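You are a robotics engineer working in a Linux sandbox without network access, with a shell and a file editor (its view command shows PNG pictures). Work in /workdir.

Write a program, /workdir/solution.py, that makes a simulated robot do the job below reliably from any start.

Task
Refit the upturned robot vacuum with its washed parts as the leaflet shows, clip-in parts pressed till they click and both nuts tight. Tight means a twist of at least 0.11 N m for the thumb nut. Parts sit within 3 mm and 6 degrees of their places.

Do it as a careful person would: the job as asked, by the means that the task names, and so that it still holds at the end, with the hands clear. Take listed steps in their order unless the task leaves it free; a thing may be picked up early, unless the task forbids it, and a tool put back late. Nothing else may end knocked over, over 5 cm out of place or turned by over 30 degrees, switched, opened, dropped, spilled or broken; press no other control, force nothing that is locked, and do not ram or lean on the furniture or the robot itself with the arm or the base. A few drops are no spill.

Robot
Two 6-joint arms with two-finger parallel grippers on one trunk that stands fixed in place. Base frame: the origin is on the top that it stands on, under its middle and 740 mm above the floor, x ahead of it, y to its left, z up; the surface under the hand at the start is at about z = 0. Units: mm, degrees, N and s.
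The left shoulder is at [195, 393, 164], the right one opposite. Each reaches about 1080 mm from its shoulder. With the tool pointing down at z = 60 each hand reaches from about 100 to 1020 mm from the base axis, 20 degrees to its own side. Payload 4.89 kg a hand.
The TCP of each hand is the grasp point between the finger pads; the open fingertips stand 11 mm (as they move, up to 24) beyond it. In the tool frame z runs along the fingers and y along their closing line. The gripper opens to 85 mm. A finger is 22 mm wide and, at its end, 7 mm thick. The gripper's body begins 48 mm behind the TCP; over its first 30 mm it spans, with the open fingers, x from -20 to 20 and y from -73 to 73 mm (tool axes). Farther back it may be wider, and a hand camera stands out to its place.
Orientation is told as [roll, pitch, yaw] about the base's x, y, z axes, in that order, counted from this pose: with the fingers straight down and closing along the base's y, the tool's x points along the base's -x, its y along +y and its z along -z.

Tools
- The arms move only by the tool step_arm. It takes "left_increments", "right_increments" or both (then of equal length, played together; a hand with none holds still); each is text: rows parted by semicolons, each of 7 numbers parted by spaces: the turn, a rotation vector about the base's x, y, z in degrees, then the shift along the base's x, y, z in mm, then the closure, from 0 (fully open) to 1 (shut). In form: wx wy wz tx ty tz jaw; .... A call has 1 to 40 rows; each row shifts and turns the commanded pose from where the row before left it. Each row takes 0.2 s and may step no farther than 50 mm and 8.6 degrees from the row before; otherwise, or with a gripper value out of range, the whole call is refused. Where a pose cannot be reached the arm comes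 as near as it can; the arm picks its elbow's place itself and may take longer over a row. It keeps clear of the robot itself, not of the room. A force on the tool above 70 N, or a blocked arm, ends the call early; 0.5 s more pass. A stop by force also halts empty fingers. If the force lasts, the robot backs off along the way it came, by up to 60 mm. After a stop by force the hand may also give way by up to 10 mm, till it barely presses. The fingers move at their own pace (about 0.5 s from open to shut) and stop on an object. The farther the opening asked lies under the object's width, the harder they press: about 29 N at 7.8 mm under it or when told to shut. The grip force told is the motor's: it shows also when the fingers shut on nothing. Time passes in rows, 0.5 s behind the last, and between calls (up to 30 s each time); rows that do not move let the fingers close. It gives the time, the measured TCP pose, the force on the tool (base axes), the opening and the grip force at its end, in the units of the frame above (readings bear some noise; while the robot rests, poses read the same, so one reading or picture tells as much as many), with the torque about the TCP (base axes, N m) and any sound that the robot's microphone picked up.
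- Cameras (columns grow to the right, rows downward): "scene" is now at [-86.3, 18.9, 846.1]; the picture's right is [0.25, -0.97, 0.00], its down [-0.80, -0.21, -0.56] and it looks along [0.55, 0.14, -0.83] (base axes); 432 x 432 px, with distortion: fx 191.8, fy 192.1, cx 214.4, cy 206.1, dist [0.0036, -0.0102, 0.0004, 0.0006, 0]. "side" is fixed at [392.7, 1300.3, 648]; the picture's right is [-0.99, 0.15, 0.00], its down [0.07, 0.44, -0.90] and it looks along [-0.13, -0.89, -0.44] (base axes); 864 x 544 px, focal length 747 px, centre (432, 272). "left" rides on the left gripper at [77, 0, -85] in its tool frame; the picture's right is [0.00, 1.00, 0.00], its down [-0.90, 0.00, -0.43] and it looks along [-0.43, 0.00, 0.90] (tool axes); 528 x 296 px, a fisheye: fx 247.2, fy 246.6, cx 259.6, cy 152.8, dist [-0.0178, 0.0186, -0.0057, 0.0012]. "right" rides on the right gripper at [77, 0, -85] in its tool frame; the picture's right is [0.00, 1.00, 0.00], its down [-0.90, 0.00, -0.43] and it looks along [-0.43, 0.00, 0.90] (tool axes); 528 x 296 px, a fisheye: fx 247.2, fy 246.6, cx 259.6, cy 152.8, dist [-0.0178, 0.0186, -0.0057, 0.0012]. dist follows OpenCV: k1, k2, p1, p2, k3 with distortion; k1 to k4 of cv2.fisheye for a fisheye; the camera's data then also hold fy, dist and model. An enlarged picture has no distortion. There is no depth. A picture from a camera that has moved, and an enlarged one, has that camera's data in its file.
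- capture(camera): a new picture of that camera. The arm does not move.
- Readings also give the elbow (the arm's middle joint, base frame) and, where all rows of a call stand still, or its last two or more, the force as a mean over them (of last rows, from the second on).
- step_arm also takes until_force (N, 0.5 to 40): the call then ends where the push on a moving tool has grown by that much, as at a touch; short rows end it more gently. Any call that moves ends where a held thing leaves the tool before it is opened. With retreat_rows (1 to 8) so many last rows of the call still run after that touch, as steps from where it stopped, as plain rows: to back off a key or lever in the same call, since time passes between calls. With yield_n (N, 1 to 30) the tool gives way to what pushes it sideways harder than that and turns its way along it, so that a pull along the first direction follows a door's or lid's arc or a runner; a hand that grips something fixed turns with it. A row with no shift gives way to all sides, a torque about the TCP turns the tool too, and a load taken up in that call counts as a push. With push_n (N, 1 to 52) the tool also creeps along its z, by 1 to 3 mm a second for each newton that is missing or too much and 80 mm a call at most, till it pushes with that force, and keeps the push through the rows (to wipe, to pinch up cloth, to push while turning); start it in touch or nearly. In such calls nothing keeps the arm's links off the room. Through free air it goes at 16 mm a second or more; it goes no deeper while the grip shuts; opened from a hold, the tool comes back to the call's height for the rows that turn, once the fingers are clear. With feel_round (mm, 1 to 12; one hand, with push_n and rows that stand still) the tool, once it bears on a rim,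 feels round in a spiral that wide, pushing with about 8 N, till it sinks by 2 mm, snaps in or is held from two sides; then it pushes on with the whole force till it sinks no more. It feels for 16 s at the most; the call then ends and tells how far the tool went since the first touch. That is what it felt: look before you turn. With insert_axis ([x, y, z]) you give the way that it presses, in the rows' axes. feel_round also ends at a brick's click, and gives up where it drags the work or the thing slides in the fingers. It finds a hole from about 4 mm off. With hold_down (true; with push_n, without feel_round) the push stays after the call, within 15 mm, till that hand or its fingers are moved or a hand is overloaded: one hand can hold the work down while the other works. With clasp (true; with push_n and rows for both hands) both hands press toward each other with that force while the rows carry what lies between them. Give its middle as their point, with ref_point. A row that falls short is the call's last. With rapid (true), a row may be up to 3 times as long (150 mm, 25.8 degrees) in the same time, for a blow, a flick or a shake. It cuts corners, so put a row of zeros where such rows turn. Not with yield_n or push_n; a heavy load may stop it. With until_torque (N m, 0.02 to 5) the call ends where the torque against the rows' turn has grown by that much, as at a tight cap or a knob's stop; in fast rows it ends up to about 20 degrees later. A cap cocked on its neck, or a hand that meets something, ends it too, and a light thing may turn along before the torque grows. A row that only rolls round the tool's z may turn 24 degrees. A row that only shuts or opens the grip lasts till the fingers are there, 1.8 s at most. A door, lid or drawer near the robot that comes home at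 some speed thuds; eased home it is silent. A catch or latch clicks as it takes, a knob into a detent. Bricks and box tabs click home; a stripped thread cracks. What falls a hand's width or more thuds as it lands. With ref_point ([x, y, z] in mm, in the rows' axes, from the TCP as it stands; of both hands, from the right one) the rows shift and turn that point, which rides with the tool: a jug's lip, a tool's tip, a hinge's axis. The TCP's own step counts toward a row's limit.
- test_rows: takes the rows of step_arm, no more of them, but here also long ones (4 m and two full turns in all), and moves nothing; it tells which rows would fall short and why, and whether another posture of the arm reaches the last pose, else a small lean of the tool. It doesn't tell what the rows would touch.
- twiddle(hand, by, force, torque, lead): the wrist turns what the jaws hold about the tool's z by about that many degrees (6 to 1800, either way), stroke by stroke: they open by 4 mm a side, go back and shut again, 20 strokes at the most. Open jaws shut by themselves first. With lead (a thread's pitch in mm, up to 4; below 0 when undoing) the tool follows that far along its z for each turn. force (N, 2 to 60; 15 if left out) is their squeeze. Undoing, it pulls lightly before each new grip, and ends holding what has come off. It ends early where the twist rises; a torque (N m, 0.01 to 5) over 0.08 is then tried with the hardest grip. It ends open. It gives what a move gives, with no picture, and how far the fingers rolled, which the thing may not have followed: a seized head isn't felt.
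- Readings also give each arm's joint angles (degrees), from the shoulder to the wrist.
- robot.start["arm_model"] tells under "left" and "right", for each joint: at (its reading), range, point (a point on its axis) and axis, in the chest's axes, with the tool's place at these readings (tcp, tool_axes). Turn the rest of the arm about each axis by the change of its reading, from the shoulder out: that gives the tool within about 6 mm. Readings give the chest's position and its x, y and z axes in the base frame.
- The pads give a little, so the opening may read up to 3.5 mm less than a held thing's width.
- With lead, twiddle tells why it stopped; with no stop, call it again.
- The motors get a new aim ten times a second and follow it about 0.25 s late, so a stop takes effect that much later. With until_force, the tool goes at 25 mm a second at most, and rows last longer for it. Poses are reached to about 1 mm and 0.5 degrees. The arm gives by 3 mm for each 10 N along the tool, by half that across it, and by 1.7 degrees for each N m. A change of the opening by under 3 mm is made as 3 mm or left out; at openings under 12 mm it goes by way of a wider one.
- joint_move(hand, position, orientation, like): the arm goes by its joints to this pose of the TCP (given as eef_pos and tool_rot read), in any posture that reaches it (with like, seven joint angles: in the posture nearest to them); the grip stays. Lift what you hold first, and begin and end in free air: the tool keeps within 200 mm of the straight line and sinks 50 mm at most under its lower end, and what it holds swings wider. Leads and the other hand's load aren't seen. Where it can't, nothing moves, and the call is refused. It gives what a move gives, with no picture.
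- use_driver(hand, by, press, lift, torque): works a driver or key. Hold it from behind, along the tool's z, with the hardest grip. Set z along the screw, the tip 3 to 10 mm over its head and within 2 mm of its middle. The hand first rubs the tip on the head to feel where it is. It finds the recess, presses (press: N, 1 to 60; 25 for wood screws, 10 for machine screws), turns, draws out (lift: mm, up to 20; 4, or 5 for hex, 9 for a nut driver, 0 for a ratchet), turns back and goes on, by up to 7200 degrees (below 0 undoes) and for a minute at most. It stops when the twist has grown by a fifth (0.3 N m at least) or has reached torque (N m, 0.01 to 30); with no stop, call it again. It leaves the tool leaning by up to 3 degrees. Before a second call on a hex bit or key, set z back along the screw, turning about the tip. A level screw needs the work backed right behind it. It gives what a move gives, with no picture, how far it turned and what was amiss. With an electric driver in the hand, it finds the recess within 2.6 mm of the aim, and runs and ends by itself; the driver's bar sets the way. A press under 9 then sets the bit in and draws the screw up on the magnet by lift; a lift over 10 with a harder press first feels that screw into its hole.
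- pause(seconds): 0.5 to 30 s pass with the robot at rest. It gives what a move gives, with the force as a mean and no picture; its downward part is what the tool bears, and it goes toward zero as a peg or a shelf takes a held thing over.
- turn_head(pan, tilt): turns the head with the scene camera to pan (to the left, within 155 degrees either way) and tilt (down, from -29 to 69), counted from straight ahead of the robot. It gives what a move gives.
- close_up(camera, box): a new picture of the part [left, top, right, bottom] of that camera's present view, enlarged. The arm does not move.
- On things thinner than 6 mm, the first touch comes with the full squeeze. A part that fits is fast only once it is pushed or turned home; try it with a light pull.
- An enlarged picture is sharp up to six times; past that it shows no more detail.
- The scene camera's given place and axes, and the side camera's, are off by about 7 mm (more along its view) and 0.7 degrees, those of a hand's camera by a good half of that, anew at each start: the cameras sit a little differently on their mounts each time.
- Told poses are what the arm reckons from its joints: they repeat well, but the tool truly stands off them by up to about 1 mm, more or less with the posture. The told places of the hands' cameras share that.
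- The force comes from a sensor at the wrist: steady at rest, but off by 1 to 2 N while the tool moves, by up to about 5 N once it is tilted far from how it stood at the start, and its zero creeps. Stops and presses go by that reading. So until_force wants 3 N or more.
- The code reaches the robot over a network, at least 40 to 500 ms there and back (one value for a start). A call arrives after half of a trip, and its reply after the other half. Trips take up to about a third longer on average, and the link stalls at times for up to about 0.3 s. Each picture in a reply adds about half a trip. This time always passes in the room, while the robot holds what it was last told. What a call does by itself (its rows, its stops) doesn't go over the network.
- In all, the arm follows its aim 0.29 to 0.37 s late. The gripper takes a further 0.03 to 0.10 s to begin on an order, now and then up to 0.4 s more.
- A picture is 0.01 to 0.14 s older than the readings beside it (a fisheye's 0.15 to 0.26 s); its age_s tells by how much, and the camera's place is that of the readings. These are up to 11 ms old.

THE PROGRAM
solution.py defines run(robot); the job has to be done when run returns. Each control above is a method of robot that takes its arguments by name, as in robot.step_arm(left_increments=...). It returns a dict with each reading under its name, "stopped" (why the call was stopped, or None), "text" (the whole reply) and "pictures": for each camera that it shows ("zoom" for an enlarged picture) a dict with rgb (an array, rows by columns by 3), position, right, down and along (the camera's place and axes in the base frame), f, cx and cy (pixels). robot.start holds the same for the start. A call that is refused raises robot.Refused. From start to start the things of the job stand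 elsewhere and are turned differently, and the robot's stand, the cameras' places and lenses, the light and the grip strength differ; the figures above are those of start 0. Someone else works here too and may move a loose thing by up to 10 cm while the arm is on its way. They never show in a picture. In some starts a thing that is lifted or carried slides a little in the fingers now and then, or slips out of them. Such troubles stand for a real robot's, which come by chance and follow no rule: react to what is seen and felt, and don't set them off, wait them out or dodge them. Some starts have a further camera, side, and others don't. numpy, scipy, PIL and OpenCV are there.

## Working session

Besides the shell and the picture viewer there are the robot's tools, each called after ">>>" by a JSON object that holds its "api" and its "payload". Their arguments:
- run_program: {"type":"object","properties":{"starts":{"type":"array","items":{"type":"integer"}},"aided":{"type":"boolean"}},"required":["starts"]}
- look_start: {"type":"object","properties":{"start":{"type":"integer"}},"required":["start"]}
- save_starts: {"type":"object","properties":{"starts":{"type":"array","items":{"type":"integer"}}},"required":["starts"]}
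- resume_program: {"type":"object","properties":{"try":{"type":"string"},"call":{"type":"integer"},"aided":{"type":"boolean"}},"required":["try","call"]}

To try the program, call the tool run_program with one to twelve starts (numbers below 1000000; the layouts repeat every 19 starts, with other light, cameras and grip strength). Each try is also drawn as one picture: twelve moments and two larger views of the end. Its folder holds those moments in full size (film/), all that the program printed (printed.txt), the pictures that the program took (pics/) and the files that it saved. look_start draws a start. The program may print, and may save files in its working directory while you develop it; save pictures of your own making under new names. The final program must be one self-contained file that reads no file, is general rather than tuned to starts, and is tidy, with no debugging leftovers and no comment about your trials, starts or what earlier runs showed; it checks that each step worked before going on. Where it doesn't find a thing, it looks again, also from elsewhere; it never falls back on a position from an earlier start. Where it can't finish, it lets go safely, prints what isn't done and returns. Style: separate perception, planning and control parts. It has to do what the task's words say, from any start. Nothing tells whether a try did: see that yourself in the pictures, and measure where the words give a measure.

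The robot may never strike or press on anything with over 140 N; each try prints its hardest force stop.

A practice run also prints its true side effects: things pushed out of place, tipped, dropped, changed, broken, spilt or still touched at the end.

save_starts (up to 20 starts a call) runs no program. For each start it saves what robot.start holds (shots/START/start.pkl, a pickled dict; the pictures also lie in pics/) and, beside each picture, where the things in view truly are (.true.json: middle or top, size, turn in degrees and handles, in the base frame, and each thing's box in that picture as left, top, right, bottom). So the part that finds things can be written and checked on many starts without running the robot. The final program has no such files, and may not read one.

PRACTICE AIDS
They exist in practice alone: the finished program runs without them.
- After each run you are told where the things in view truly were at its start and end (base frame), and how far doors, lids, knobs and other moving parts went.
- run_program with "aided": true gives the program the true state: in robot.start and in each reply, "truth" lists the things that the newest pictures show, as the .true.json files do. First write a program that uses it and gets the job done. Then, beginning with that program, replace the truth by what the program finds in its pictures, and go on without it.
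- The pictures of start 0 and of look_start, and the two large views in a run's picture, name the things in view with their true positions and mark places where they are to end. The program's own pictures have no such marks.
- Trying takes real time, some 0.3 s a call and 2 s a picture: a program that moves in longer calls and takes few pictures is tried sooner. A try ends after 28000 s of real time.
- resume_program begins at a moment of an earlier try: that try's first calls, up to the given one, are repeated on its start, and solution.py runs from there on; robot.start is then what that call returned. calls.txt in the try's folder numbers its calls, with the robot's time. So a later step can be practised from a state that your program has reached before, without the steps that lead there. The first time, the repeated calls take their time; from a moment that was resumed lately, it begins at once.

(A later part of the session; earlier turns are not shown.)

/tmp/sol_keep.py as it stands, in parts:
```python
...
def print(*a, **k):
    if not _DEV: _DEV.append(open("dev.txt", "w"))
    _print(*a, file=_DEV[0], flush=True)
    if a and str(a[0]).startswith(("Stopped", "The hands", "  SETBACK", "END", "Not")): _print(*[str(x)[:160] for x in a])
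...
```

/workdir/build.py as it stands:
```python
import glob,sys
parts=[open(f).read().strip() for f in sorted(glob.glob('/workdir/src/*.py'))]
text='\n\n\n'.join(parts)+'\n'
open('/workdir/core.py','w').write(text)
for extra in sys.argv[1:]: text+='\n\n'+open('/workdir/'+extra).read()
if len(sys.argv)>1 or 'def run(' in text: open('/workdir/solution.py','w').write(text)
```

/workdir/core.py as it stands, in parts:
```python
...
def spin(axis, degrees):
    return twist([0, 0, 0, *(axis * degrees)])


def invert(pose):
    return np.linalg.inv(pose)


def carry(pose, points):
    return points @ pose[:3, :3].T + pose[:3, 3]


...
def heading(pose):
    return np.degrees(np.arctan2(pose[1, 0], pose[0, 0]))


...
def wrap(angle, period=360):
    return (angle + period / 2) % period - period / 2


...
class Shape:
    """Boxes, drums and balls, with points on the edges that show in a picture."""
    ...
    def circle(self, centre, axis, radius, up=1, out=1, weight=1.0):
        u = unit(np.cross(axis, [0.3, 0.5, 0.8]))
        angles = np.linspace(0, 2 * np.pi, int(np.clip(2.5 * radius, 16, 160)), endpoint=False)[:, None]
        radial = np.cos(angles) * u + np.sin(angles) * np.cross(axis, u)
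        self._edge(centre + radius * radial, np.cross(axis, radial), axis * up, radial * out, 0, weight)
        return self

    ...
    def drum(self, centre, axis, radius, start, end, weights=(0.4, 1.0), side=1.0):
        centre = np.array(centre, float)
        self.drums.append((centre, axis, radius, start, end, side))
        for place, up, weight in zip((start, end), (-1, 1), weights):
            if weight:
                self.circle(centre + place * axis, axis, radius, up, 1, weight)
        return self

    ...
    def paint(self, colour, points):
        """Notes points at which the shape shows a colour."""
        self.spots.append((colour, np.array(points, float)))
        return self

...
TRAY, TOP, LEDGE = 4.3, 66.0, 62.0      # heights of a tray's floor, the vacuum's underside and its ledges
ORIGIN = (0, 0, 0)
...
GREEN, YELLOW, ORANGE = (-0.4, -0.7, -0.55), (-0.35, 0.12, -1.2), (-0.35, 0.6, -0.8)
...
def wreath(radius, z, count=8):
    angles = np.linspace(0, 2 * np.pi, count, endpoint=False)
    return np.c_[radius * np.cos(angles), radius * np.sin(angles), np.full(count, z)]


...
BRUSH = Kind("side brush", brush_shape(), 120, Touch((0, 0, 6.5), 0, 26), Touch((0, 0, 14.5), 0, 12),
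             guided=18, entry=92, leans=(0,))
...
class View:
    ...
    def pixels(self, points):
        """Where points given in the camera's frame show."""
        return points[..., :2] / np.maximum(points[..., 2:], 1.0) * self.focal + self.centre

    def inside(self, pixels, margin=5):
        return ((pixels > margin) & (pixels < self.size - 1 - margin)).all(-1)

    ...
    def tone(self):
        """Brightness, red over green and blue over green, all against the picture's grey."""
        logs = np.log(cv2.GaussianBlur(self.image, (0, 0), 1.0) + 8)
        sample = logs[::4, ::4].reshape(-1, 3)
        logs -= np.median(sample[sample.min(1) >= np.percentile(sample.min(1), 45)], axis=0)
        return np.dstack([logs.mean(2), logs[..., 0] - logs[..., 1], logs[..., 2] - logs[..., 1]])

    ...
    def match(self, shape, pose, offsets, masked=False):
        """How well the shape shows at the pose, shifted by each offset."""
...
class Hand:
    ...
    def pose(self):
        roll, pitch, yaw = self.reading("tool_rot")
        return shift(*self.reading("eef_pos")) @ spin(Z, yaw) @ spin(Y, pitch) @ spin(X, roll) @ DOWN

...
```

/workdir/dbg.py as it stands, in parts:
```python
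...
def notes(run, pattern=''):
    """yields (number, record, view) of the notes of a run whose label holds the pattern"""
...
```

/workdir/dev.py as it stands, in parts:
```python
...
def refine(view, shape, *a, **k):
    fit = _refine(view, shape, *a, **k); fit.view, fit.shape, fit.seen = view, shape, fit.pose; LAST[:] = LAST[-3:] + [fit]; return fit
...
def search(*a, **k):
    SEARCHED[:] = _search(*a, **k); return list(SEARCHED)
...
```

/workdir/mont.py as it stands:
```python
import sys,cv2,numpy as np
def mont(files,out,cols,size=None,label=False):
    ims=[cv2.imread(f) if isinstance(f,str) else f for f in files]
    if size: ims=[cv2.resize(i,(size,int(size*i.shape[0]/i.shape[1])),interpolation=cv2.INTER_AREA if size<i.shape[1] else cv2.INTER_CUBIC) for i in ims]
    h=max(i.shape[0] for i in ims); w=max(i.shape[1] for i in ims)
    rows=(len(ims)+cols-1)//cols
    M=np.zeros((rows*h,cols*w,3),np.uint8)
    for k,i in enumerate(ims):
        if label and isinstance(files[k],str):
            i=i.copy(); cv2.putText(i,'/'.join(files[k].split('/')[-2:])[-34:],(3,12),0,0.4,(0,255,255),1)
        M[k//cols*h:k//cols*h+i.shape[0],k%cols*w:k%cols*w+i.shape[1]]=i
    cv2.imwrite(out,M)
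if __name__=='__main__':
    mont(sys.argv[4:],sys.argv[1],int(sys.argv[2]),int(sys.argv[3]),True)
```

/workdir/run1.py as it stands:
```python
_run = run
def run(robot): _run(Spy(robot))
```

```bash
cd /workdir && d=runs/029_start40; python3 mont.py m.png 3 500 $d/n008.jpg $d/n009.jpg $d/n011.jpg $d/n012.jpg $d/n015.jpg $d/n020.jpg; grep -h "spot battery cover" runs/02[0-9]_start*/dev.txt | grep -v "^$" | awk '{print $(NF-2), $(NF-1), $NF}' | head -0; for r in runs/020_start* runs/029_start*; do echo -n "$r "; grep -h -E "(rough|spot) battery cover" $r/dev.txt | head -3 | awk '{printf "%s %s %s %s | ", $2, $(NF-2), $(NF-1), $NF}'; echo; done
```

```text
runs/020_start19 rough s0.87 n70 c0.60 | spot s0.89 n57 c0.74 | 
runs/020_start20 rough s0.66 n53 c0.60 | spot s1.00 n70 c0.73 | 
runs/020_start21 rough s0.89 n72 c0.67 | spot s1.00 n64 c0.75 | rough s0.61 n37 c0.52 | 
runs/020_start23 rough s0.79 n56 c0.78 | spot s1.00 n78 c0.81 | 
runs/020_start24 rough s0.64 n52 c0.67 | rough s0.65 n52 c0.55 | rough s0.89 n72 c0.56 | 
runs/020_start27 rough s0.83 n65 c0.82 | spot s1.00 n70 c0.80 | 
runs/020_start29 rough s0.77 n60 c0.88 | spot s1.00 n78 c0.85 | 
runs/020_start32 rough s0.94 n73 c0.88 | spot s1.00 n70 c0.84 | 
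runs/020_start34 rough s0.78 n55 c0.64 | spot s0.99 n77 c0.83 | 
runs/020_start35 rough s0.76 n59 c0.82 | spot s0.98 n63 c0.82 | 
runs/020_start36 rough s0.78 n60 c0.74 | spot s0.99 n77 c0.81 | 
runs/020_start37 rough s0.83 n67 c0.66 | spot s0.92 n59 c0.75 | 
runs/029_start38 rough s0.71 n57 c0.62 | spot s0.89 n57 c0.74 | 
runs/029_start39 rough s0.72 n49 c0.47 | rough s0.59 n48 c0.62 | rough s0.73 n42 c0.65 | 
runs/029_start40 rough s0.76 n36 c0.47 | spot s0.79 n62 c0.36 | rough s0.60 n48 c0.63 | 
runs/029_start41 rough s0.74 n57 c0.80 | spot s1.00 n78 c0.81 | 
runs/029_start42 rough s0.79 n56 c0.67 | spot s0.86 n54 c0.91 | spot s1.00 n78 c0.86 | 
runs/029_start43 rough s0.77 n62 c0.65 | spot s0.88 n56 c0.77 | 
runs/029_start44 rough s0.74 n58 c0.74 | spot s1.00 n78 c0.83 | 
runs/029_start45 rough s0.87 n70 c0.56 | spot s1.00 n64 c0.76 | 
runs/029_start46 rough s0.76 n59 c0.78 | spot s1.00 n53 c0.73 | 
runs/029_start47 rough s0.85 n66 c0.87 | spot s1.00 n78 c0.85 | 
runs/029_start48 rough s0.83 n65 c0.80 | spot s0.97 n62 c0.85 | 
runs/029_start49 rough s0.71 n57 c0.71 | spot s1.00 n70 c0.72 | 
```

View /workdir/m.png

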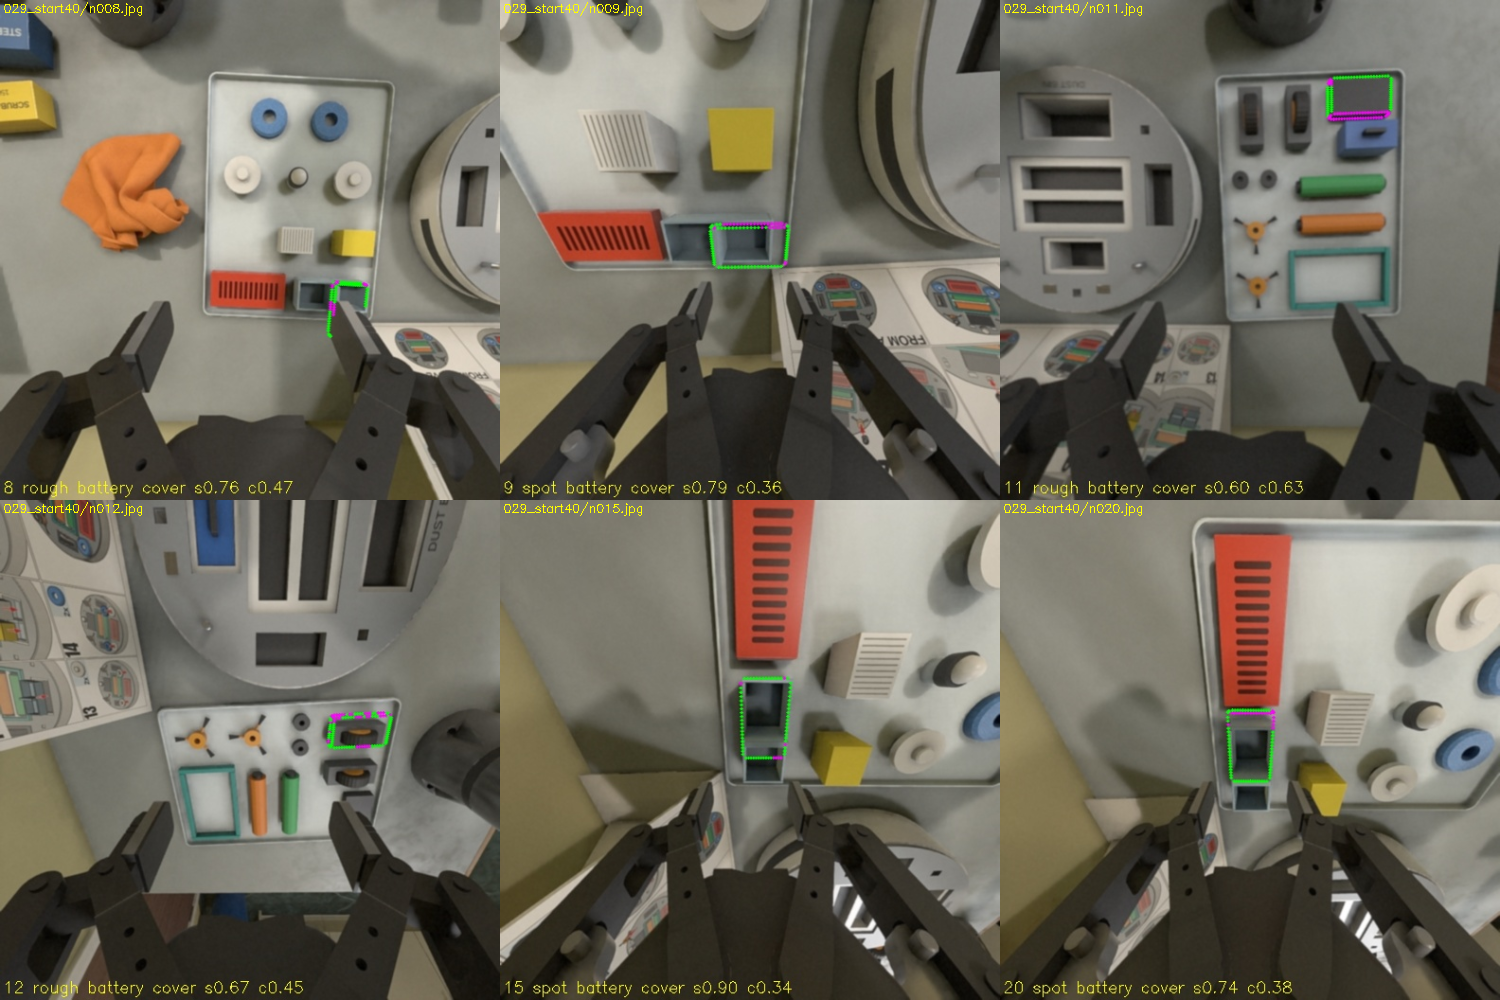

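```bash
cd /workdir && cat > t_col.py <<'E'
import glob,re,collections,numpy as np
T=collections.defaultdict(list);R=collections.defaultdict(list)
for r in sorted(glob.glob('runs/020_start*')+glob.glob('runs/029_start*')+glob.glob('runs/01[5-9]_start*')):
    last=None;rough=None
    for l in open(r+'/dev.txt'):
        m=re.match(r'\s+\[\d+\] (spot|gripped|rough) ([a-z ]+) \[(.*)\] tilt (\S+) s(\S+) n(\S+) c(\S+)',l)
        if not m: continue
        p=np.array(m[3].split(),float); v=[float(x) for x in m.groups()[4:]]
        if m[1]=='spot': last=(p,v)
        elif m[1]=='rough': rough=(p,v)
        elif last:
            T[m[2]].append(last[1]); 
            if rough and np.linalg.norm(rough[0][:2]-p[:2])<15: R[m[2]].append(rough[1])
            last=None
for k in T:
    a=np.array(T[k]); b=np.array(R[k])
    print('%-15s n=%d spot s %s n %s c %s | rough s %s n %s c %s'%(k,len(a),*[np.percentile(x[:,i],[0,10,50]).round(2) for x in (a,b) for i in range(3)]))
E
python3 t_col.py
```

```text
Traceback (most recent call last):
  File "/workdir/t_col.py", line 5, in <module>
    for l in open(r+'/dev.txt'):
             ~~~~^^^^^^^^^^^^^^
FileNotFoundError: [Errno 2] No such file or directory: 'runs/015_start0/dev.txt'
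```

```bash
cd /workdir && grep -l "side brush is not in its seat" runs/029*/dev.txt; d=runs/029_start38; grep -n -A14 "== side brush" $(grep -l "side brush is not in its seat" runs/029*/dev.txt | head -2) | cut -c1-190 | head -120
```

```text
runs/029_start39/dev.txt
runs/029_start41/dev.txt
runs/029_start44/dev.txt
runs/029_start46/dev.txt
runs/029_start47/dev.txt
runs/029_start39/dev.txt:193:== side brush (89, -89, 66.0) #433 t=812
runs/029_start39/dev.txt-194-  [76] rough side brush [475.1 338.5   4.1   2.3] tilt 0.0 s0.83 n53 c0.65
runs/029_start39/dev.txt-195-  [77] spot side brush [476.  338.7   4.1   2.3] tilt 0.0 s1.00 n64 c0.52
runs/029_start39/dev.txt-196-  grip by right yaw 2 lean 0 #437
runs/029_start39/dev.txt-197-  [78] gripped side brush [475.9 338.2   4.1   2.1] tilt 0.0 s0.97 n41 c0.36
runs/029_start39/dev.txt-198-   width 25.9 grip 24.8 vs expected [ 0.14 -0.05 -0.03 -0.   -0.    0.34]
runs/029_start39/dev.txt-199-  [79] held side brush [467.7  11.3 132.2   0.2] tilt 0.1 s0.92 n39 c0.53
runs/029_start39/dev.txt-200-   slide [-0.   -0.15 -0.01 -0.01  0.02  0.  ] width 25.9 
runs/029_start39/dev.txt-201-  [80] anchor [360.1 100.3   0.4  -0.1] tilt 0.0 s0.86 n277 c0.80
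runs/029_start39/dev.txt-202-    feel 6 True #450 [-0.1 -0.  -0.6 -0.1  0.   0.3] [-0.5, 0.1, 0.9] 25.9
runs/029_start39/dev.txt-203-  lower -> True
runs/029_start39/dev.txt-204-    feel 6 True #455 [-0.2  0.1  8.4 -0.1  0.  -0.2] [-0.7, 0.0, 1.3] 12.0
runs/029_start39/dev.txt-205-  pushed to -0.5
runs/029_start39/dev.txt-206-  [81] seated side brush [448.3  11.1  66.4   0.8] tilt 0.0 s0.93 n56 c0.61
runs/029_start39/dev.txt-207-   off [-0.66 -0.13  0.   -0.02 -0.02  0.88]
runs/029_start39/dev.txt:208:== side brush (89, 89, 66.0) #458 t=852
runs/029_start39/dev.txt-209-  [82] rough side brush [390.3 334.7   4.1   2.7] tilt 0.0 s0.85 n54 c0.43
runs/029_start39/dev.txt-210-  [83] spot side brush [391.  335.1   4.1 110.5] tilt 0.0 s0.93 n61 c0.43
runs/029_start39/dev.txt-211-  grip by right yaw -10 lean 0 #462
runs/029_start39/dev.txt-212-  [84] gripped side brush [390.8 334.1   4.1  -9. ] tilt 0.3 s0.90 n37 c0.28
runs/029_start39/dev.txt-213-   width 25.2 grip 29.9 vs expected [ 0.08 -0.33 -0.   -0.    0.   -0.14]
runs/029_start39/dev.txt-214-  [85] held side brush [468.9 188.8 131.9   0. ] tilt 0.2 s0.91 n38 c0.36
runs/029_start39/dev.txt-215-   slide [-0.04  0.26 -0.05  0.02  0.02 -0.06] width 25.2 
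runs/029_start39/dev.txt-216-  [86] anchor [359.5 100.6   0.4  -0.1] tilt 0.0 s0.89 n286 c0.80
runs/029_start39/dev.txt-217-    feel 6 True #472 [-0.1 -0.4 -0.3 -0.2 -0.1  0.1] [-0.4, 0.1, 0.7] 25.2
runs/029_start39/dev.txt-218-  lower -> True
runs/029_start39/dev.txt-219-    feel 6 True #477 [-0.4  0.   8.  -0.2 -0.1  0.1] [0.1, -0.1, 1.3] 12.5
runs/029_start39/dev.txt-220-  pushed to -0.2
runs/029_start39/dev.txt-221-  [87] seated side brush [448.2 189.3  66.4  12.9] tilt 0.0 s0.96 n58 c0.71
runs/029_start39/dev.txt-222-   off [-0.48 -0.12 -0.01  0.   -0.02 13.05]
--
runs/029_start39/dev.txt:226:== side brush (89, 89, 66.0) #483 t=893
runs/029_start39/dev.txt-227-  [89] spot side brush [448.5 189.2  66.4  12.9] tilt 0.0 s0.95 n62 c0.71
runs/029_start39/dev.txt-228-  grip by right yaw 13 lean 0 #487
runs/029_start39/dev.txt-229-  [90] gripped side brush [448.6 189.   66.3  13.1] tilt 0.1 s0.92 n39 c0.52
runs/029_start39/dev.txt-230-   width 25.9 grip 29.4 vs expected [ 0.03 -0.31  0.06  0.    0.    0.22]
runs/029_start39/dev.txt-231-  [91] held side brush [468.6 189.4 131.7  -0. ] tilt 0.3 s0.94 n40 c0.58
runs/029_start39/dev.txt-232-   slide [ 0.08  0.21  0.1   0.03  0.04 -0.01] width 25.9 
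runs/029_start39/dev.txt-233-  [92] anchor [359.5 100.5   0.4  -0.1] tilt 0.0 s0.88 n281 c0.80
runs/029_start39/dev.txt-234-    feel 6 True #498 [-0.1  0.3  0.  -0.1  0.2  0.1] [-0.7, 0.0, 1.2] 25.9
runs/029_start39/dev.txt-235-  lower -> True
runs/029_start39/dev.txt-236-    feel 6 True #503 [-1.1  0.2  8.  -0.1  0.2  0.1] [-0.3, 0.1, 1.4] 12.0
runs/029_start39/dev.txt-237-  pushed to -0.3
runs/029_start39/dev.txt-238-  [93] seated side brush [448.7 189.6  66.4  -0.8] tilt 0.0 s0.93 n56 c0.73
runs/029_start39/dev.txt-239-   off [ 0.05  0.19  0.06  0.01 -0.04 -0.67]
runs/029_start39/dev.txt-240-== thumb nut (89, -89, 80.5) #506 t=928
--
runs/029_start41/dev.txt:173:== side brush (89, -89, 66.0) #315 t=704
runs/029_start41/dev.txt-174-  [68] rough side brush [482.1 242.    4.1   1.9] tilt 0.0 s0.86 n54 c0.70
runs/029_start41/dev.txt-175-  [69] spot side brush [480.3 242.4   4.1   1.4] tilt 0.0 s0.97 n63 c0.50
runs/029_start41/dev.txt-176-  grip by right yaw 1 lean 0 #319
runs/029_start41/dev.txt-177-  [70] gripped side brush [480.4 242.3   4.1   0.9] tilt 0.1 s0.96 n41 c0.42
runs/029_start41/dev.txt-178-   width 26.0 grip 25.0 vs expected [-0.13  0.51 -0.02 -0.   -0.    0.32]
runs/029_start41/dev.txt-179-  [71] held side brush [468.9 -89.3 131.2  -0.1] tilt 0.3 s0.94 n40 c0.54
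runs/029_start41/dev.txt-180-   slide [ 0.17 -0.02  0.09 -0.01 -0.01  0.06] width 26.0 
runs/029_start41/dev.txt-181-  [72] anchor [360.3  -0.1   0.3   0. ] tilt 0.0 s0.90 n283 c0.80
runs/029_start41/dev.txt-182-    feel 6 True #331 [ 0.8  0.6 -0.1  0.3 -0.1 -0.1] [-1.1, 0.1, 1.0] 26.0
runs/029_start41/dev.txt-183-  lower -> True
runs/029_start41/dev.txt-184-    feel 6 True #336 [ 0.3  0.4  8.3  0.3 -0.1 -0.6] [-0.5, -0.2, 1.4] 12.0
runs/029_start41/dev.txt-185-  pushed to -0.3
runs/029_start41/dev.txt-186-  [73] seated side brush [450.  -88.8  66.3   0.4] tilt 0.0 s0.95 n58 c0.68
runs/029_start41/dev.txt-187-   off [ 0.63  0.29  0.03 -0.04 -0.01  0.38]
runs/029_start41/dev.txt:188:== side brush (89, 89, 66.0) #339 t=746
runs/029_start41/dev.txt-189-  [74] rough side brush [396.2 239.2   4.    1.4] tilt 0.0 s0.90 n58 c0.58
runs/029_start41/dev.txt-190-  [75] spot side brush [395.4 240.1   4.1 109.3] tilt 0.0 s0.94 n61 c0.43
runs/029_start41/dev.txt-191-  grip by right yaw -11 lean 0 #343
runs/029_start41/dev.txt-192-  [76] gripped side brush [395.6 241.3   4.2 -10.9] tilt 0.1 s0.90 n35 c0.29
runs/029_start41/dev.txt-193-   width 25.2 grip 24.6 vs expected [-0.04  0.52 -0.08  0.   -0.   -0.25]
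runs/029_start41/dev.txt-194-  [77] held side brush [469.3  89.2 131.7   0. ] tilt 0.1 s0.90 n35 c0.40
runs/029_start41/dev.txt-195-   slide [ 0.06  0.18  0.    0.02  0.   -0.06] width 25.2 
runs/029_start41/dev.txt-196-  [78] anchor [360.4   0.    0.6  -0. ] tilt 0.0 s0.91 n279 c0.80
runs/029_start41/dev.txt-197-    feel 6 True #355 [-0.1 -0.5 -0.2  0.1  0.1  0. ] [0.0, -0.6, 1.4] 25.2
runs/029_start41/dev.txt-198-  lower -> True
runs/029_start41/dev.txt-199-    feel 6 True #361 [-0.4  0.5  8.   0.1  0.1  0.5] [0.2, -0.5, 1.4] 12.4
runs/029_start41/dev.txt-200-  pushed to -0.5
runs/029_start41/dev.txt-201-  [79] seated side brush [449.1  88.3  66.6  12.8] tilt 0.0 s0.94 n61 c0.75
runs/029_start41/dev.txt-202-   off [-0.31 -0.67 -0.04 -0.   -0.02 12.85]
--
runs/029_start41/dev.txt:206:== side brush (89, 89, 66.0) #367 t=794
runs/029_start41/dev.txt-207-  [81] spot side brush [448.9  88.5  66.5  12.8] tilt 0.0 s0.95 n62 c0.72
runs/029_start41/dev.txt-208-  grip by right yaw 13 lean 0 #371
runs/029_start41/dev.txt-209-  [82] gripped side brush [448.8  89.6  66.5  13.1] tilt 0.1 s0.94 n39 c0.60
runs/029_start41/dev.txt-210-   width 26.0 grip 27.8 vs expected [-0.21  0.37 -0.01  0.    0.   -0.27]
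runs/029_start41/dev.txt-211-  [83] held side brush [469.3  89.4 132.2   0.3] tilt 0.2 s0.92 n39 c0.61
runs/029_start41/dev.txt-212-   slide [ 0.14 -0.02  0.13  0.03  0.03 -0.  ] width 26.0 
runs/029_start41/dev.txt-213-  [84] anchor [360.8  -0.3   0.7   0. ] tilt 0.0 s0.91 n280 c0.80
runs/029_start41/dev.txt-214-    feel 6 True #383 [ 0.6  0.5  0.1  0.2 -0.2  0.3] [-0.2, -0.1, 2.2] 26.0
runs/029_start41/dev.txt-215-  lower -> True
runs/029_start41/dev.txt-216-    feel 6 True #388 [-0.4  0.6  7.3  0.2 -0.2  0.3] [0.0, -0.1, 1.4] 12.0
runs/029_start41/dev.txt-217-  pushed to -0.7
runs/029_start41/dev.txt-218-  [85] seated side brush [450.1  89.4  66.7  -0.5] tilt 0.0 s0.94 n61 c0.76
runs/029_start41/dev.txt-219-   off [ 0.35  0.66 -0.01 -0.02 -0.01 -0.47]
runs/029_start41/dev.txt-220-== thumb nut (89, -89, 80.5) #391 t=831
```

```bash
cd /workdir && sed -i "s#+glob.glob('runs/01\[5-9\]_start\*')##" t_col.py && python3 t_col.py; python3 mont.py m.png 2 700 runs/029_start39/n077.jpg runs/029_start39/n083.jpg runs/029_start41/n075.jpg runs/029_start41/n076.jpg
```

```text
battery pack    n=25 spot s [0.92 0.95 0.99] n [ 76.   79.4 107. ] c [0.33 0.37 0.53] | rough s [0.72 0.86 0.92] n [ 62.  88. 108.] c [0.58 0.65 0.82]
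battery cover   n=23 spot s [0.8  0.88 1.  ] n [51.  53.6 70. ] c [0.71 0.73 0.8 ] | rough s [0.71 0.71 0.83] n [57. 57. 65.] c [0.56 0.6  0.78]
green roller    n=23 spot s [0.92 0.93 0.96] n [71. 71. 73.] c [0.63 0.78 0.81] | rough s [0.51 0.67 0.88] n [39.  56.2 70. ] c [0.79 0.85 0.91]
orange roller   n=23 spot s [0.9  0.94 0.95] n [70. 71. 73.] c [0.62 0.65 0.71] | rough s [0.56 0.58 0.77] n [43. 52. 61.] c [0.77 0.81 0.89]
roller guard    n=23 spot s [0.74 0.9  0.93] n [148.  176.4 186. ] c [0.75 0.78 0.83] | rough s [0.7  0.73 0.88] n [115.  131.8 157. ] c [0.39 0.54 0.63]
drive module    n=47 spot s [0.77 0.83 0.87] n [ 80.   91.8 108. ] c [0.55 0.6  0.73] | rough s [0.57 0.66 0.76] n [58.  69.3 83. ] c [0.39 0.54 0.72]
dust cup        n=22 spot s [0.95 0.96 0.97] n [161.  162.2 168. ] c [0.46 0.56 0.68] | rough s [0.64 0.7  0.78] n [ 87. 110. 124.] c [0.38 0.44 0.75]
pleated filter  n=22 spot s [0.75 0.9  0.97] n [60.  72.1 77. ] c [0.48 0.57 0.73] | rough s [0.75 0.83 0.96] n [33.  43.2 64. ] c [0.74 0.78 0.84]
foam filter     n=22 spot s [0.99 1.   1.  ] n [79. 80. 80.] c [0.76 0.82 0.92] | rough s [0.89 0.94 1.  ] n [40. 46. 59.] c [0.5  0.54 0.68]
dust lid        n=20 spot s [0.88 0.93 0.98] n [67.  73.3 80. ] c [0.61 0.65 0.7 ] | rough s [0.55 0.67 0.83] n [46. 51. 63.] c [0.9  0.9  0.94]
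castor          n=20 spot s [0.95 0.96 0.96] n [55.  55.9 57. ] c [0.4  0.45 0.6 ] | rough s [0.79 0.81 0.87] n [46.  47.9 49.5] c [0.43 0.48 0.53]
side brush      n=48 spot s [0.92 0.94 0.98] n [60. 61. 63.] c [0.3  0.41 0.48] | rough s [0.6  0.72 0.92] n [37.  44.9 59. ] c [0.4  0.57 0.75]
thumb nut       n=40 spot s [0.85 0.9  0.94] n [46.  48.9 51. ] c [0.29 0.38 0.49] | rough s [0.67 0.7  0.82] n [36. 38. 44.] c [0.49 0.5  0.66]
mop disc        n=40 spot s [0.75 0.85 0.9 ] n [64.  72.9 77. ] c [0.59 0.7  0.83] | rough s [0.53 0.74 0.79] n [47.  64.9 68. ] c [0.41 0.59 0.7 ]
mop pad         n=40 spot s [0.79 0.83 0.85] n [93.  94.9 99. ] c [0.63 0.67 0.73] | rough s [0.64 0.7  0.73] n [35.  82.4 89. ] c [0.55 0.57 0.6 ]
```

View /workdir/m.png

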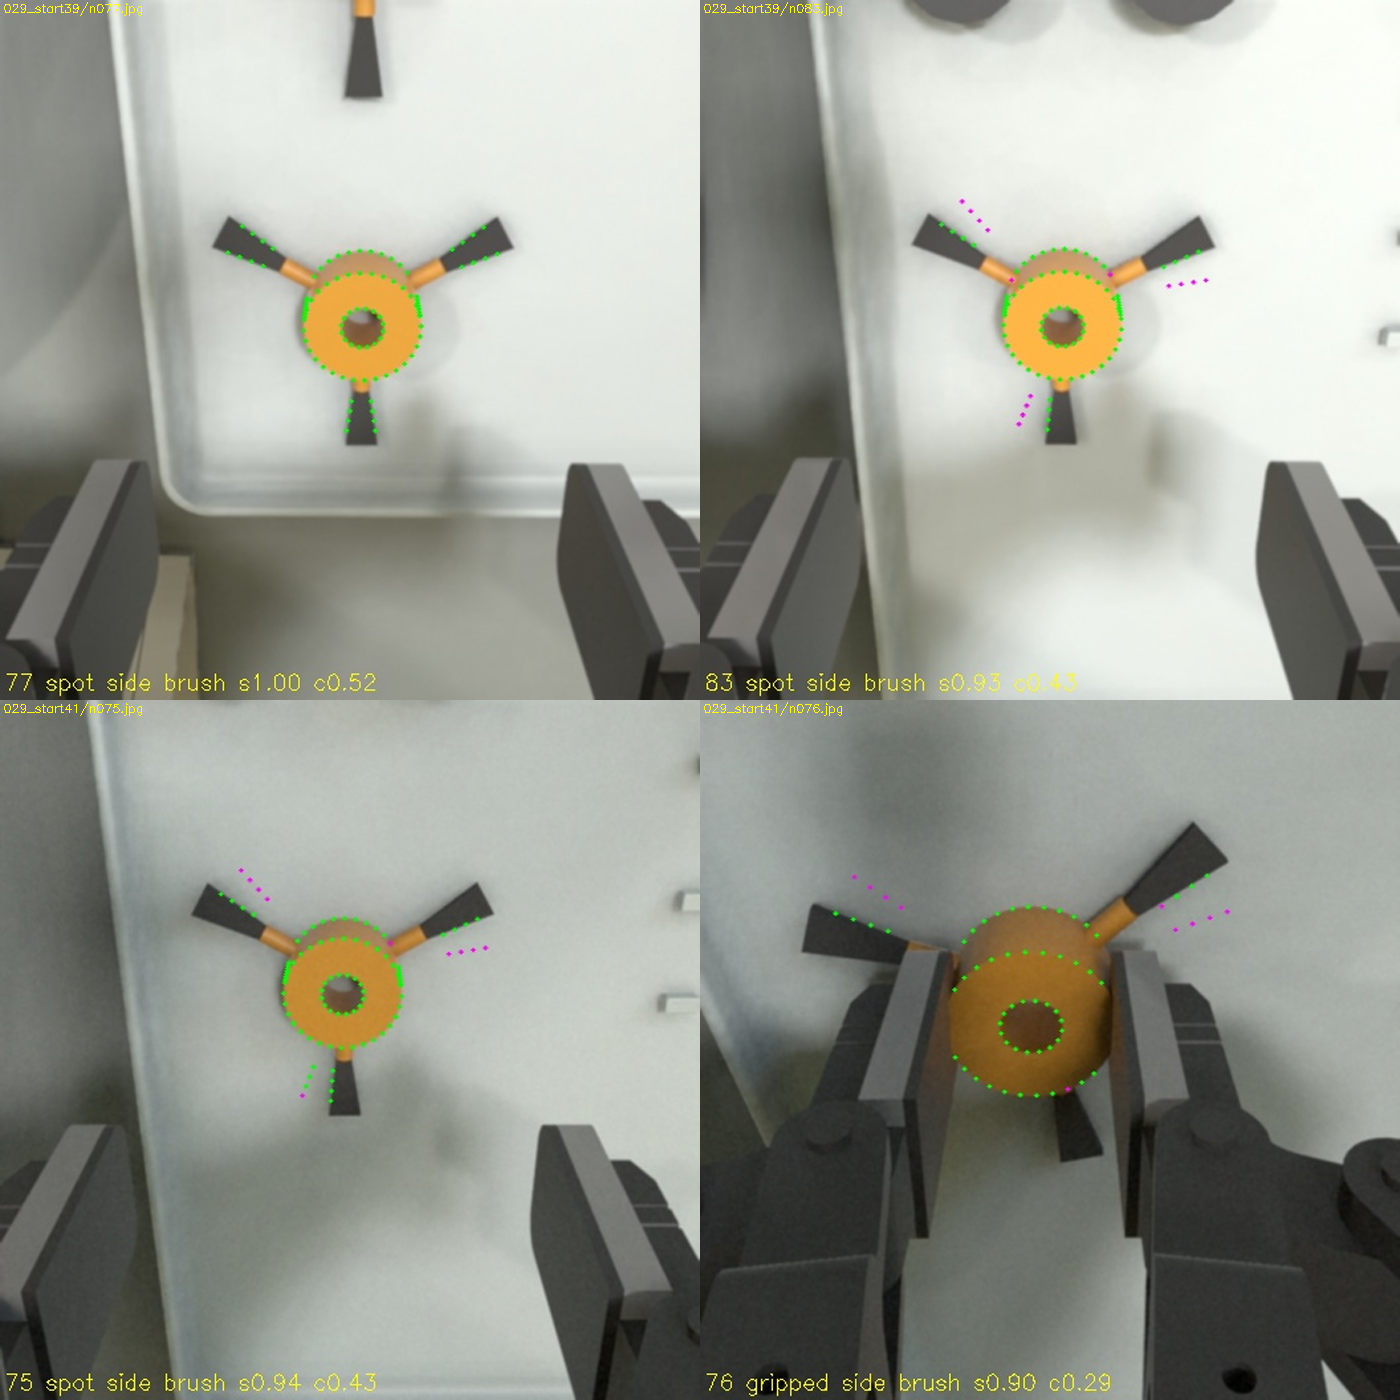

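```bash
cd /workdir && cat > t_brush.py <<'E'
from dbg import *
from multiprocessing import Pool
def make(col,w):
    shape = Shape().drum(ORIGIN, Z, 13, 0, 14.5).circle(14.5 * Z, Z, 4.7, out=-1)
    for angle in (0, 120, 240):
        arm = spin(Z, angle)
        for k in (1, -1):
            shape.line(*carry(arm, np.array([[22, 2 * k, 3], [36, 4 * k, 3]])), Z, Z, weight=w)
        shape.paint(col, carry(arm, np.array([[28, 0, 3], [33, 0, 3]])))
    return shape.paint(ORANGE, wreath(9, 14.5))
def job(run):
    out=[]
    for n,r,v in notes(run,'(spot|rough) side brush'):
        p=r['pose']
        fits=[refine(v,BRUSH.shape,p@spin(Z,t)) for t in range(-24,25,6)]
        best=max(fits,key=lambda f:f.support)
        pts=np.vstack([carry(best.pose@spin(Z,a),np.array([[28,0,3],[33,0,3]])) for a in (0,120,240)])
        px=v.pixels(carry(invert(v.camera),pts)); px=px[v.inside(px)].astype(int)
        hub=v.pixels(carry(invert(v.camera),carry(best.pose,wreath(9,14.5)))); hub=hub[v.inside(hub)].astype(int)
        line='%s %s arm %s hub %s'%(run[5:],r['label'][:5],np.median(v.tone[px[:,1],px[:,0]],0),np.median(v.tone[hub[:,1],hub[:,0]],0))
        for sh in (BRUSH.shape,make((-1.2,0,0.08),0.5),make((-1.2,0,0.08),1)):
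            f=search(v,sh,120,p[:3,3]*[1,1,0]+Z*(TRAY if p[2,3]<20 else p[2,3]),25)
            line+=' | %5.1f s%.2f c%.2f'%(wrap(heading(f[0].pose)-heading(best.pose),120),f[0].support,f[0].colour)
        out.append(line)
    return out
if __name__=='__main__':
    with Pool(2) as p:
        for o in p.map(job,sorted(glob.glob('runs/029_start*'))): print('\n'.join(o))
E
python3 build.py dev.py hooks.py run1.py >/dev/null; time python3 t_brush.py
```

```text
029_start38 rough arm [-0.7  -0.01 -0.01] hub [-0.46  0.45 -0.85] |   0.0 s0.61 c0.80 |   0.0 s0.61 c0.69 |  -0.2 s0.69 c0.70
029_start38 spot  arm [-1.35  0.06 -0.02] hub [-0.63  0.49 -1.17] |   0.0 s0.98 c0.45 |   0.0 s0.98 c0.55 |   0.0 s0.97 c0.55
029_start38 rough arm [-0.72  0.01  0.01] hub [-0.29  0.43 -0.66] |   0.1 s0.62 c0.81 |   0.1 s0.62 c0.69 |  -0.2 s0.64 c0.69
029_start38 spot  arm [-1.31  0.06 -0.  ] hub [-0.58  0.49 -1.15] |   0.0 s1.00 c0.50 |   0.0 s1.00 c0.60 |   0.0 s1.00 c0.60
029_start39 rough arm [-0.52 -0.01  0.04] hub [-0.04  0.4  -0.77] |   0.0 s0.83 c0.65 |   0.0 s0.83 c0.50 |  -0.0 s0.87 c0.49
029_start39 spot  arm [-1.34  0.06 -0.  ] hub [-0.6   0.47 -1.11] |   0.0 s1.00 c0.52 |   0.0 s1.00 c0.63 |   0.0 s1.00 c0.63
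029_start39 rough arm [-0.52 -0.01  0.04] hub [ 0.13  0.35 -0.5 ] |   0.0 s0.85 c0.43 |   0.0 s0.85 c0.29 |   0.0 s0.87 c0.29
029_start39 spot  arm [-1.33  0.06 -0.  ] hub [-0.57  0.45 -1.12] |   0.0 s1.00 c0.52 |   0.0 s1.00 c0.63 |   0.0 s1.00 c0.63
029_start39 spot  arm [-0.83  0.02  0.01] hub [-0.19  0.43 -1.06] |  -0.0 s0.95 c0.71 |  -0.0 s0.95 c0.67 |  -0.0 s0.95 c0.67

029_start41 rough arm [-0.54 -0.    0.03] hub [-0.11  0.43 -0.85] |   0.0 s0.87 c0.70 |   0.0 s0.87 c0.59 |  -0.1 s0.90 c0.59
029_start41 spot  arm [-1.29  0.06 -0.02] hub [-0.58  0.49 -1.15] |   0.0 s0.97 c0.50 |   0.0 s0.97 c0.60 |   0.0 s0.97 c0.60
029_start41 rough arm [-0.48  0.    0.02] hub [ 0.04  0.39 -0.66] |   0.0 s0.90 c0.58 |   0.0 s0.90 c0.44 |   0.0 s0.91 c0.44
029_start41 spot  arm [-1.4   0.06 -0.  ] hub [-0.6   0.49 -1.08] |   0.0 s0.98 c0.50 |   0.0 s0.98 c0.62 |   0.0 s0.99 c0.62
029_start41 spot  arm [-0.99  0.02  0.02] hub [-0.28  0.46 -1.02] |  -0.0 s0.95 c0.72 |  -0.0 s0.95 c0.71 |  -0.0 s0.96 c0.71
029_start42 rough arm [-0.7  -0.    0.03] hub [-0.21  0.42 -0.83] |  -0.0 s0.98 c0.83 |  -0.0 s0.98 c0.71 |   0.0 s0.98 c0.71
029_start42 spot  arm [-1.26  0.06 -0.01] hub [-0.55  0.48 -1.18] |   0.0 s1.00 c0.50 |   0.0 s1.00 c0.60 |   0.0 s1.00 c0.60
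029_start42 rough arm [-0.79  0.    0.02] hub [-0.13  0.4  -0.64] |  -0.0 s0.98 c0.77 |  -0.0 s0.98 c0.68 |   0.0 s0.98 c0.68
029_start42 spot  arm [-1.36  0.06 -0.01] hub [-0.6   0.49 -1.12] |   0.0 s0.99 c0.49 |   0.0 s0.98 c0.59 |   0.0 s0.98 c0.59
029_start43 rough arm [-0.56 -0.02  0.05] hub [-0.04  0.42 -0.76] |  -0.0 s0.89 c0.67 |  -0.0 s0.89 c0.52 |  -0.0 s0.91 c0.52
029_start43 spot  arm [-1.35  0.06 -0.  ] hub [-0.61  0.49 -1.11] |  -0.0 s0.99 c0.50 |  -0.0 s0.97 c0.63 |  -0.0 s0.99 c0.63
029_start43 rough arm [-0.53 -0.02  0.05] hub [ 0.12  0.38 -0.52] |   0.0 s0.86 c0.48 |   0.0 s0.86 c0.33 |   0.0 s0.86 c0.33
029_start43 spot  arm [-1.37  0.06 -0.  ] hub [-0.56  0.49 -1.11] |   0.0 s0.98 c0.53 |   0.0 s0.98 c0.64 |   0.0 s0.98 c0.64
029_start44 rough arm [-0.42 -0.01  0.02] hub [-0.08  0.41 -0.85] |  -0.1 s0.73 c0.61 |  -0.1 s0.73 c0.51 |  -0.4 s0.84 c0.51
029_start44 spot  arm [-1.33  0.06 -0.01] hub [-0.64  0.49 -1.17] |  -0.0 s0.96 c0.43 |  -0.0 s0.96 c0.52 |  -0.0 s0.97 c0.52
029_start44 rough arm [-0.43  0.    0.01] hub [ 0.06  0.38 -0.66] |  -0.1 s0.80 c0.48 |  -0.1 s0.80 c0.36 |   0.0 s0.82 c0.36
029_start44 spot  arm [-1.37  0.05 -0.02] hub [-0.61  0.48 -1.12] |   0.0 s0.99 c0.46 |   0.0 s0.99 c0.56 |   0.0 s0.99 c0.56
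029_start44 spot  arm [-0.96  0.03  0.01] hub [-0.26  0.46 -1.07] |  -0.0 s0.96 c0.68 |  -0.0 s0.96 c0.63 |  -0.0 s0.97 c0.63
029_start45 rough arm [-1.01  0.02 -0.02] hub [-0.48  0.45 -0.82] |   0.0 s0.97 c0.75 |   0.0 s0.97 c0.79 |  -0.0 s0.98 c0.79
029_start45 spot  arm [-1.34  0.06 -0.01] hub [-0.59  0.48 -1.18] |  -0.0 s0.99 c0.48 |   0.0 s0.99 c0.58 |   0.0 s0.99 c0.58
029_start45 rough arm [-1.11  0.03 -0.03] hub [-0.51  0.47 -0.98] |   0.0 s0.98 c0.68 |   0.0 s0.98 c0.71 |   0.0 s0.97 c0.71
029_start45 spot  arm [-1.35  0.06 -0.  ] hub [-0.65  0.49 -1.18] |   0.0 s0.99 c0.45 |   0.0 s0.99 c0.56 |   0.0 s0.99 c0.56
029_start46 rough arm [-0.88  0.01  0.06] hub [-0.07  0.41 -0.63] |   0.0 s1.00 c0.78 |   0.0 s1.00 c0.66 |   0.0 s1.00 c0.66
029_start46 spot  arm [-1.43  0.04 -0.02] hub [-0.62  0.49 -1.16] |   0.0 s1.00 c0.44 |   0.0 s1.00 c0.55 |   0.0 s1.00 c0.55
029_start46 rough arm [-0.93 -0.    0.06] hub [-0.21  0.44 -0.89] |   0.0 s0.93 c0.88 |   0.0 s0.93 c0.82 |  -0.0 s0.94 c0.82
029_start46 spot  arm [-1.36  0.06 -0.02] hub [-0.65  0.5  -1.19] |   0.0 s0.99 c0.40 |   0.0 s0.99 c0.50 |   0.0 s0.99 c0.50
029_start46 spot  arm [-0.96  0.02 -0.  ] hub [-0.26  0.46 -1.1 ] |  -0.0 s0.93 c0.67 |  -0.0 s0.93 c0.65 |  -0.0 s0.94 c0.65
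029_start47 rough arm [-0.8   0.01  0.02] hub [-0.22  0.44 -0.95] |  -0.0 s0.94 c0.82 |  -0.0 s0.94 c0.69 |  -0.0 s0.96 c0.69
029_start47 spot  arm [-1.43  0.07 -0.03] hub [-0.67  0.49 -1.27] |  12.1 s0.92 c0.33 |  -0.0 s0.97 c0.43 |  -0.0 s0.99 c0.43
029_start47 spot  arm [-1.03  0.04  0.01] hub [-0.37  0.49 -1.22] |   0.0 s0.96 c0.65 |   0.0 s0.96 c0.65 |   0.0 s0.97 c0.65
029_start47 rough arm [-0.7   0.02  0.03] hub [-0.05  0.4  -0.74] |   0.0 s0.99 c0.75 |   0.0 s0.99 c0.61 |   0.1 s0.99 c0.62
029_start47 spot  arm [-1.44  0.07 -0.02] hub [-0.64  0.49 -1.21] |  11.9 s0.94 c0.38 |   0.0 s0.99 c0.47 |  -0.0 s0.99 c0.47
029_start47 spot  arm [-0.96  0.03  0.03] hub [-0.29  0.45 -1.23] |   0.0 s0.92 c0.69 |   0.0 s0.92 c0.63 |   0.0 s0.93 c0.63
029_start48 rough arm [-0.95  0.    0.05] hub [-0.14  0.4  -0.68] |   0.0 s1.00 c0.82 |   0.0 s1.00 c0.77 |   0.0 s1.00 c0.77
029_start48 spot  arm [-1.41  0.06 -0.01] hub [-0.61  0.49 -1.11] | -12.1 s0.94 c0.43 |   0.0 s1.00 c0.60 |   0.0 s1.00 c0.60
029_start48 rough arm [-1.1  -0.    0.03] hub [-0.3   0.44 -0.92] |  -0.0 s0.99 c0.83 |  -0.0 s0.99 c0.87 |  -0.0 s0.99 c0.87
029_start48 spot  arm [-1.33  0.06 -0.02] hub [-0.61  0.49 -1.17] | -12.2 s0.94 c0.38 |  -0.0 s1.00 c0.56 |  -0.0 s1.00 c0.56
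029_start49 rough arm [-0.73  0.   -0.01] hub [-0.32  0.42 -0.81] |   0.1 s0.95 c0.82 |   0.1 s0.95 c0.72 |   0.0 s0.93 c0.72
029_start49 spot  arm [-1.33  0.06 -0.01] hub [-0.62  0.5  -1.19] |   0.0 s0.99 c0.47 |   0.0 s0.99 c0.57 |   0.0 s0.99 c0.57
029_start49 rough arm [-0.59  0.01  0.01] hub [-0.11  0.37 -0.58] |  -0.1 s0.78 c0.64 |  -0.1 s0.78 c0.50 |  -0.5 s0.89 c0.52
029_start49 spot  arm [-1.3   0.06 -0.01] hub [-0.56  0.45 -1.13] |   0.0 s0.99 c0.51 |   0.0 s0.99 c0.61 |   0.0 s1.00 c0.61
real	0m6.619s
user	0m12.023s
sys	0m0.246s
```

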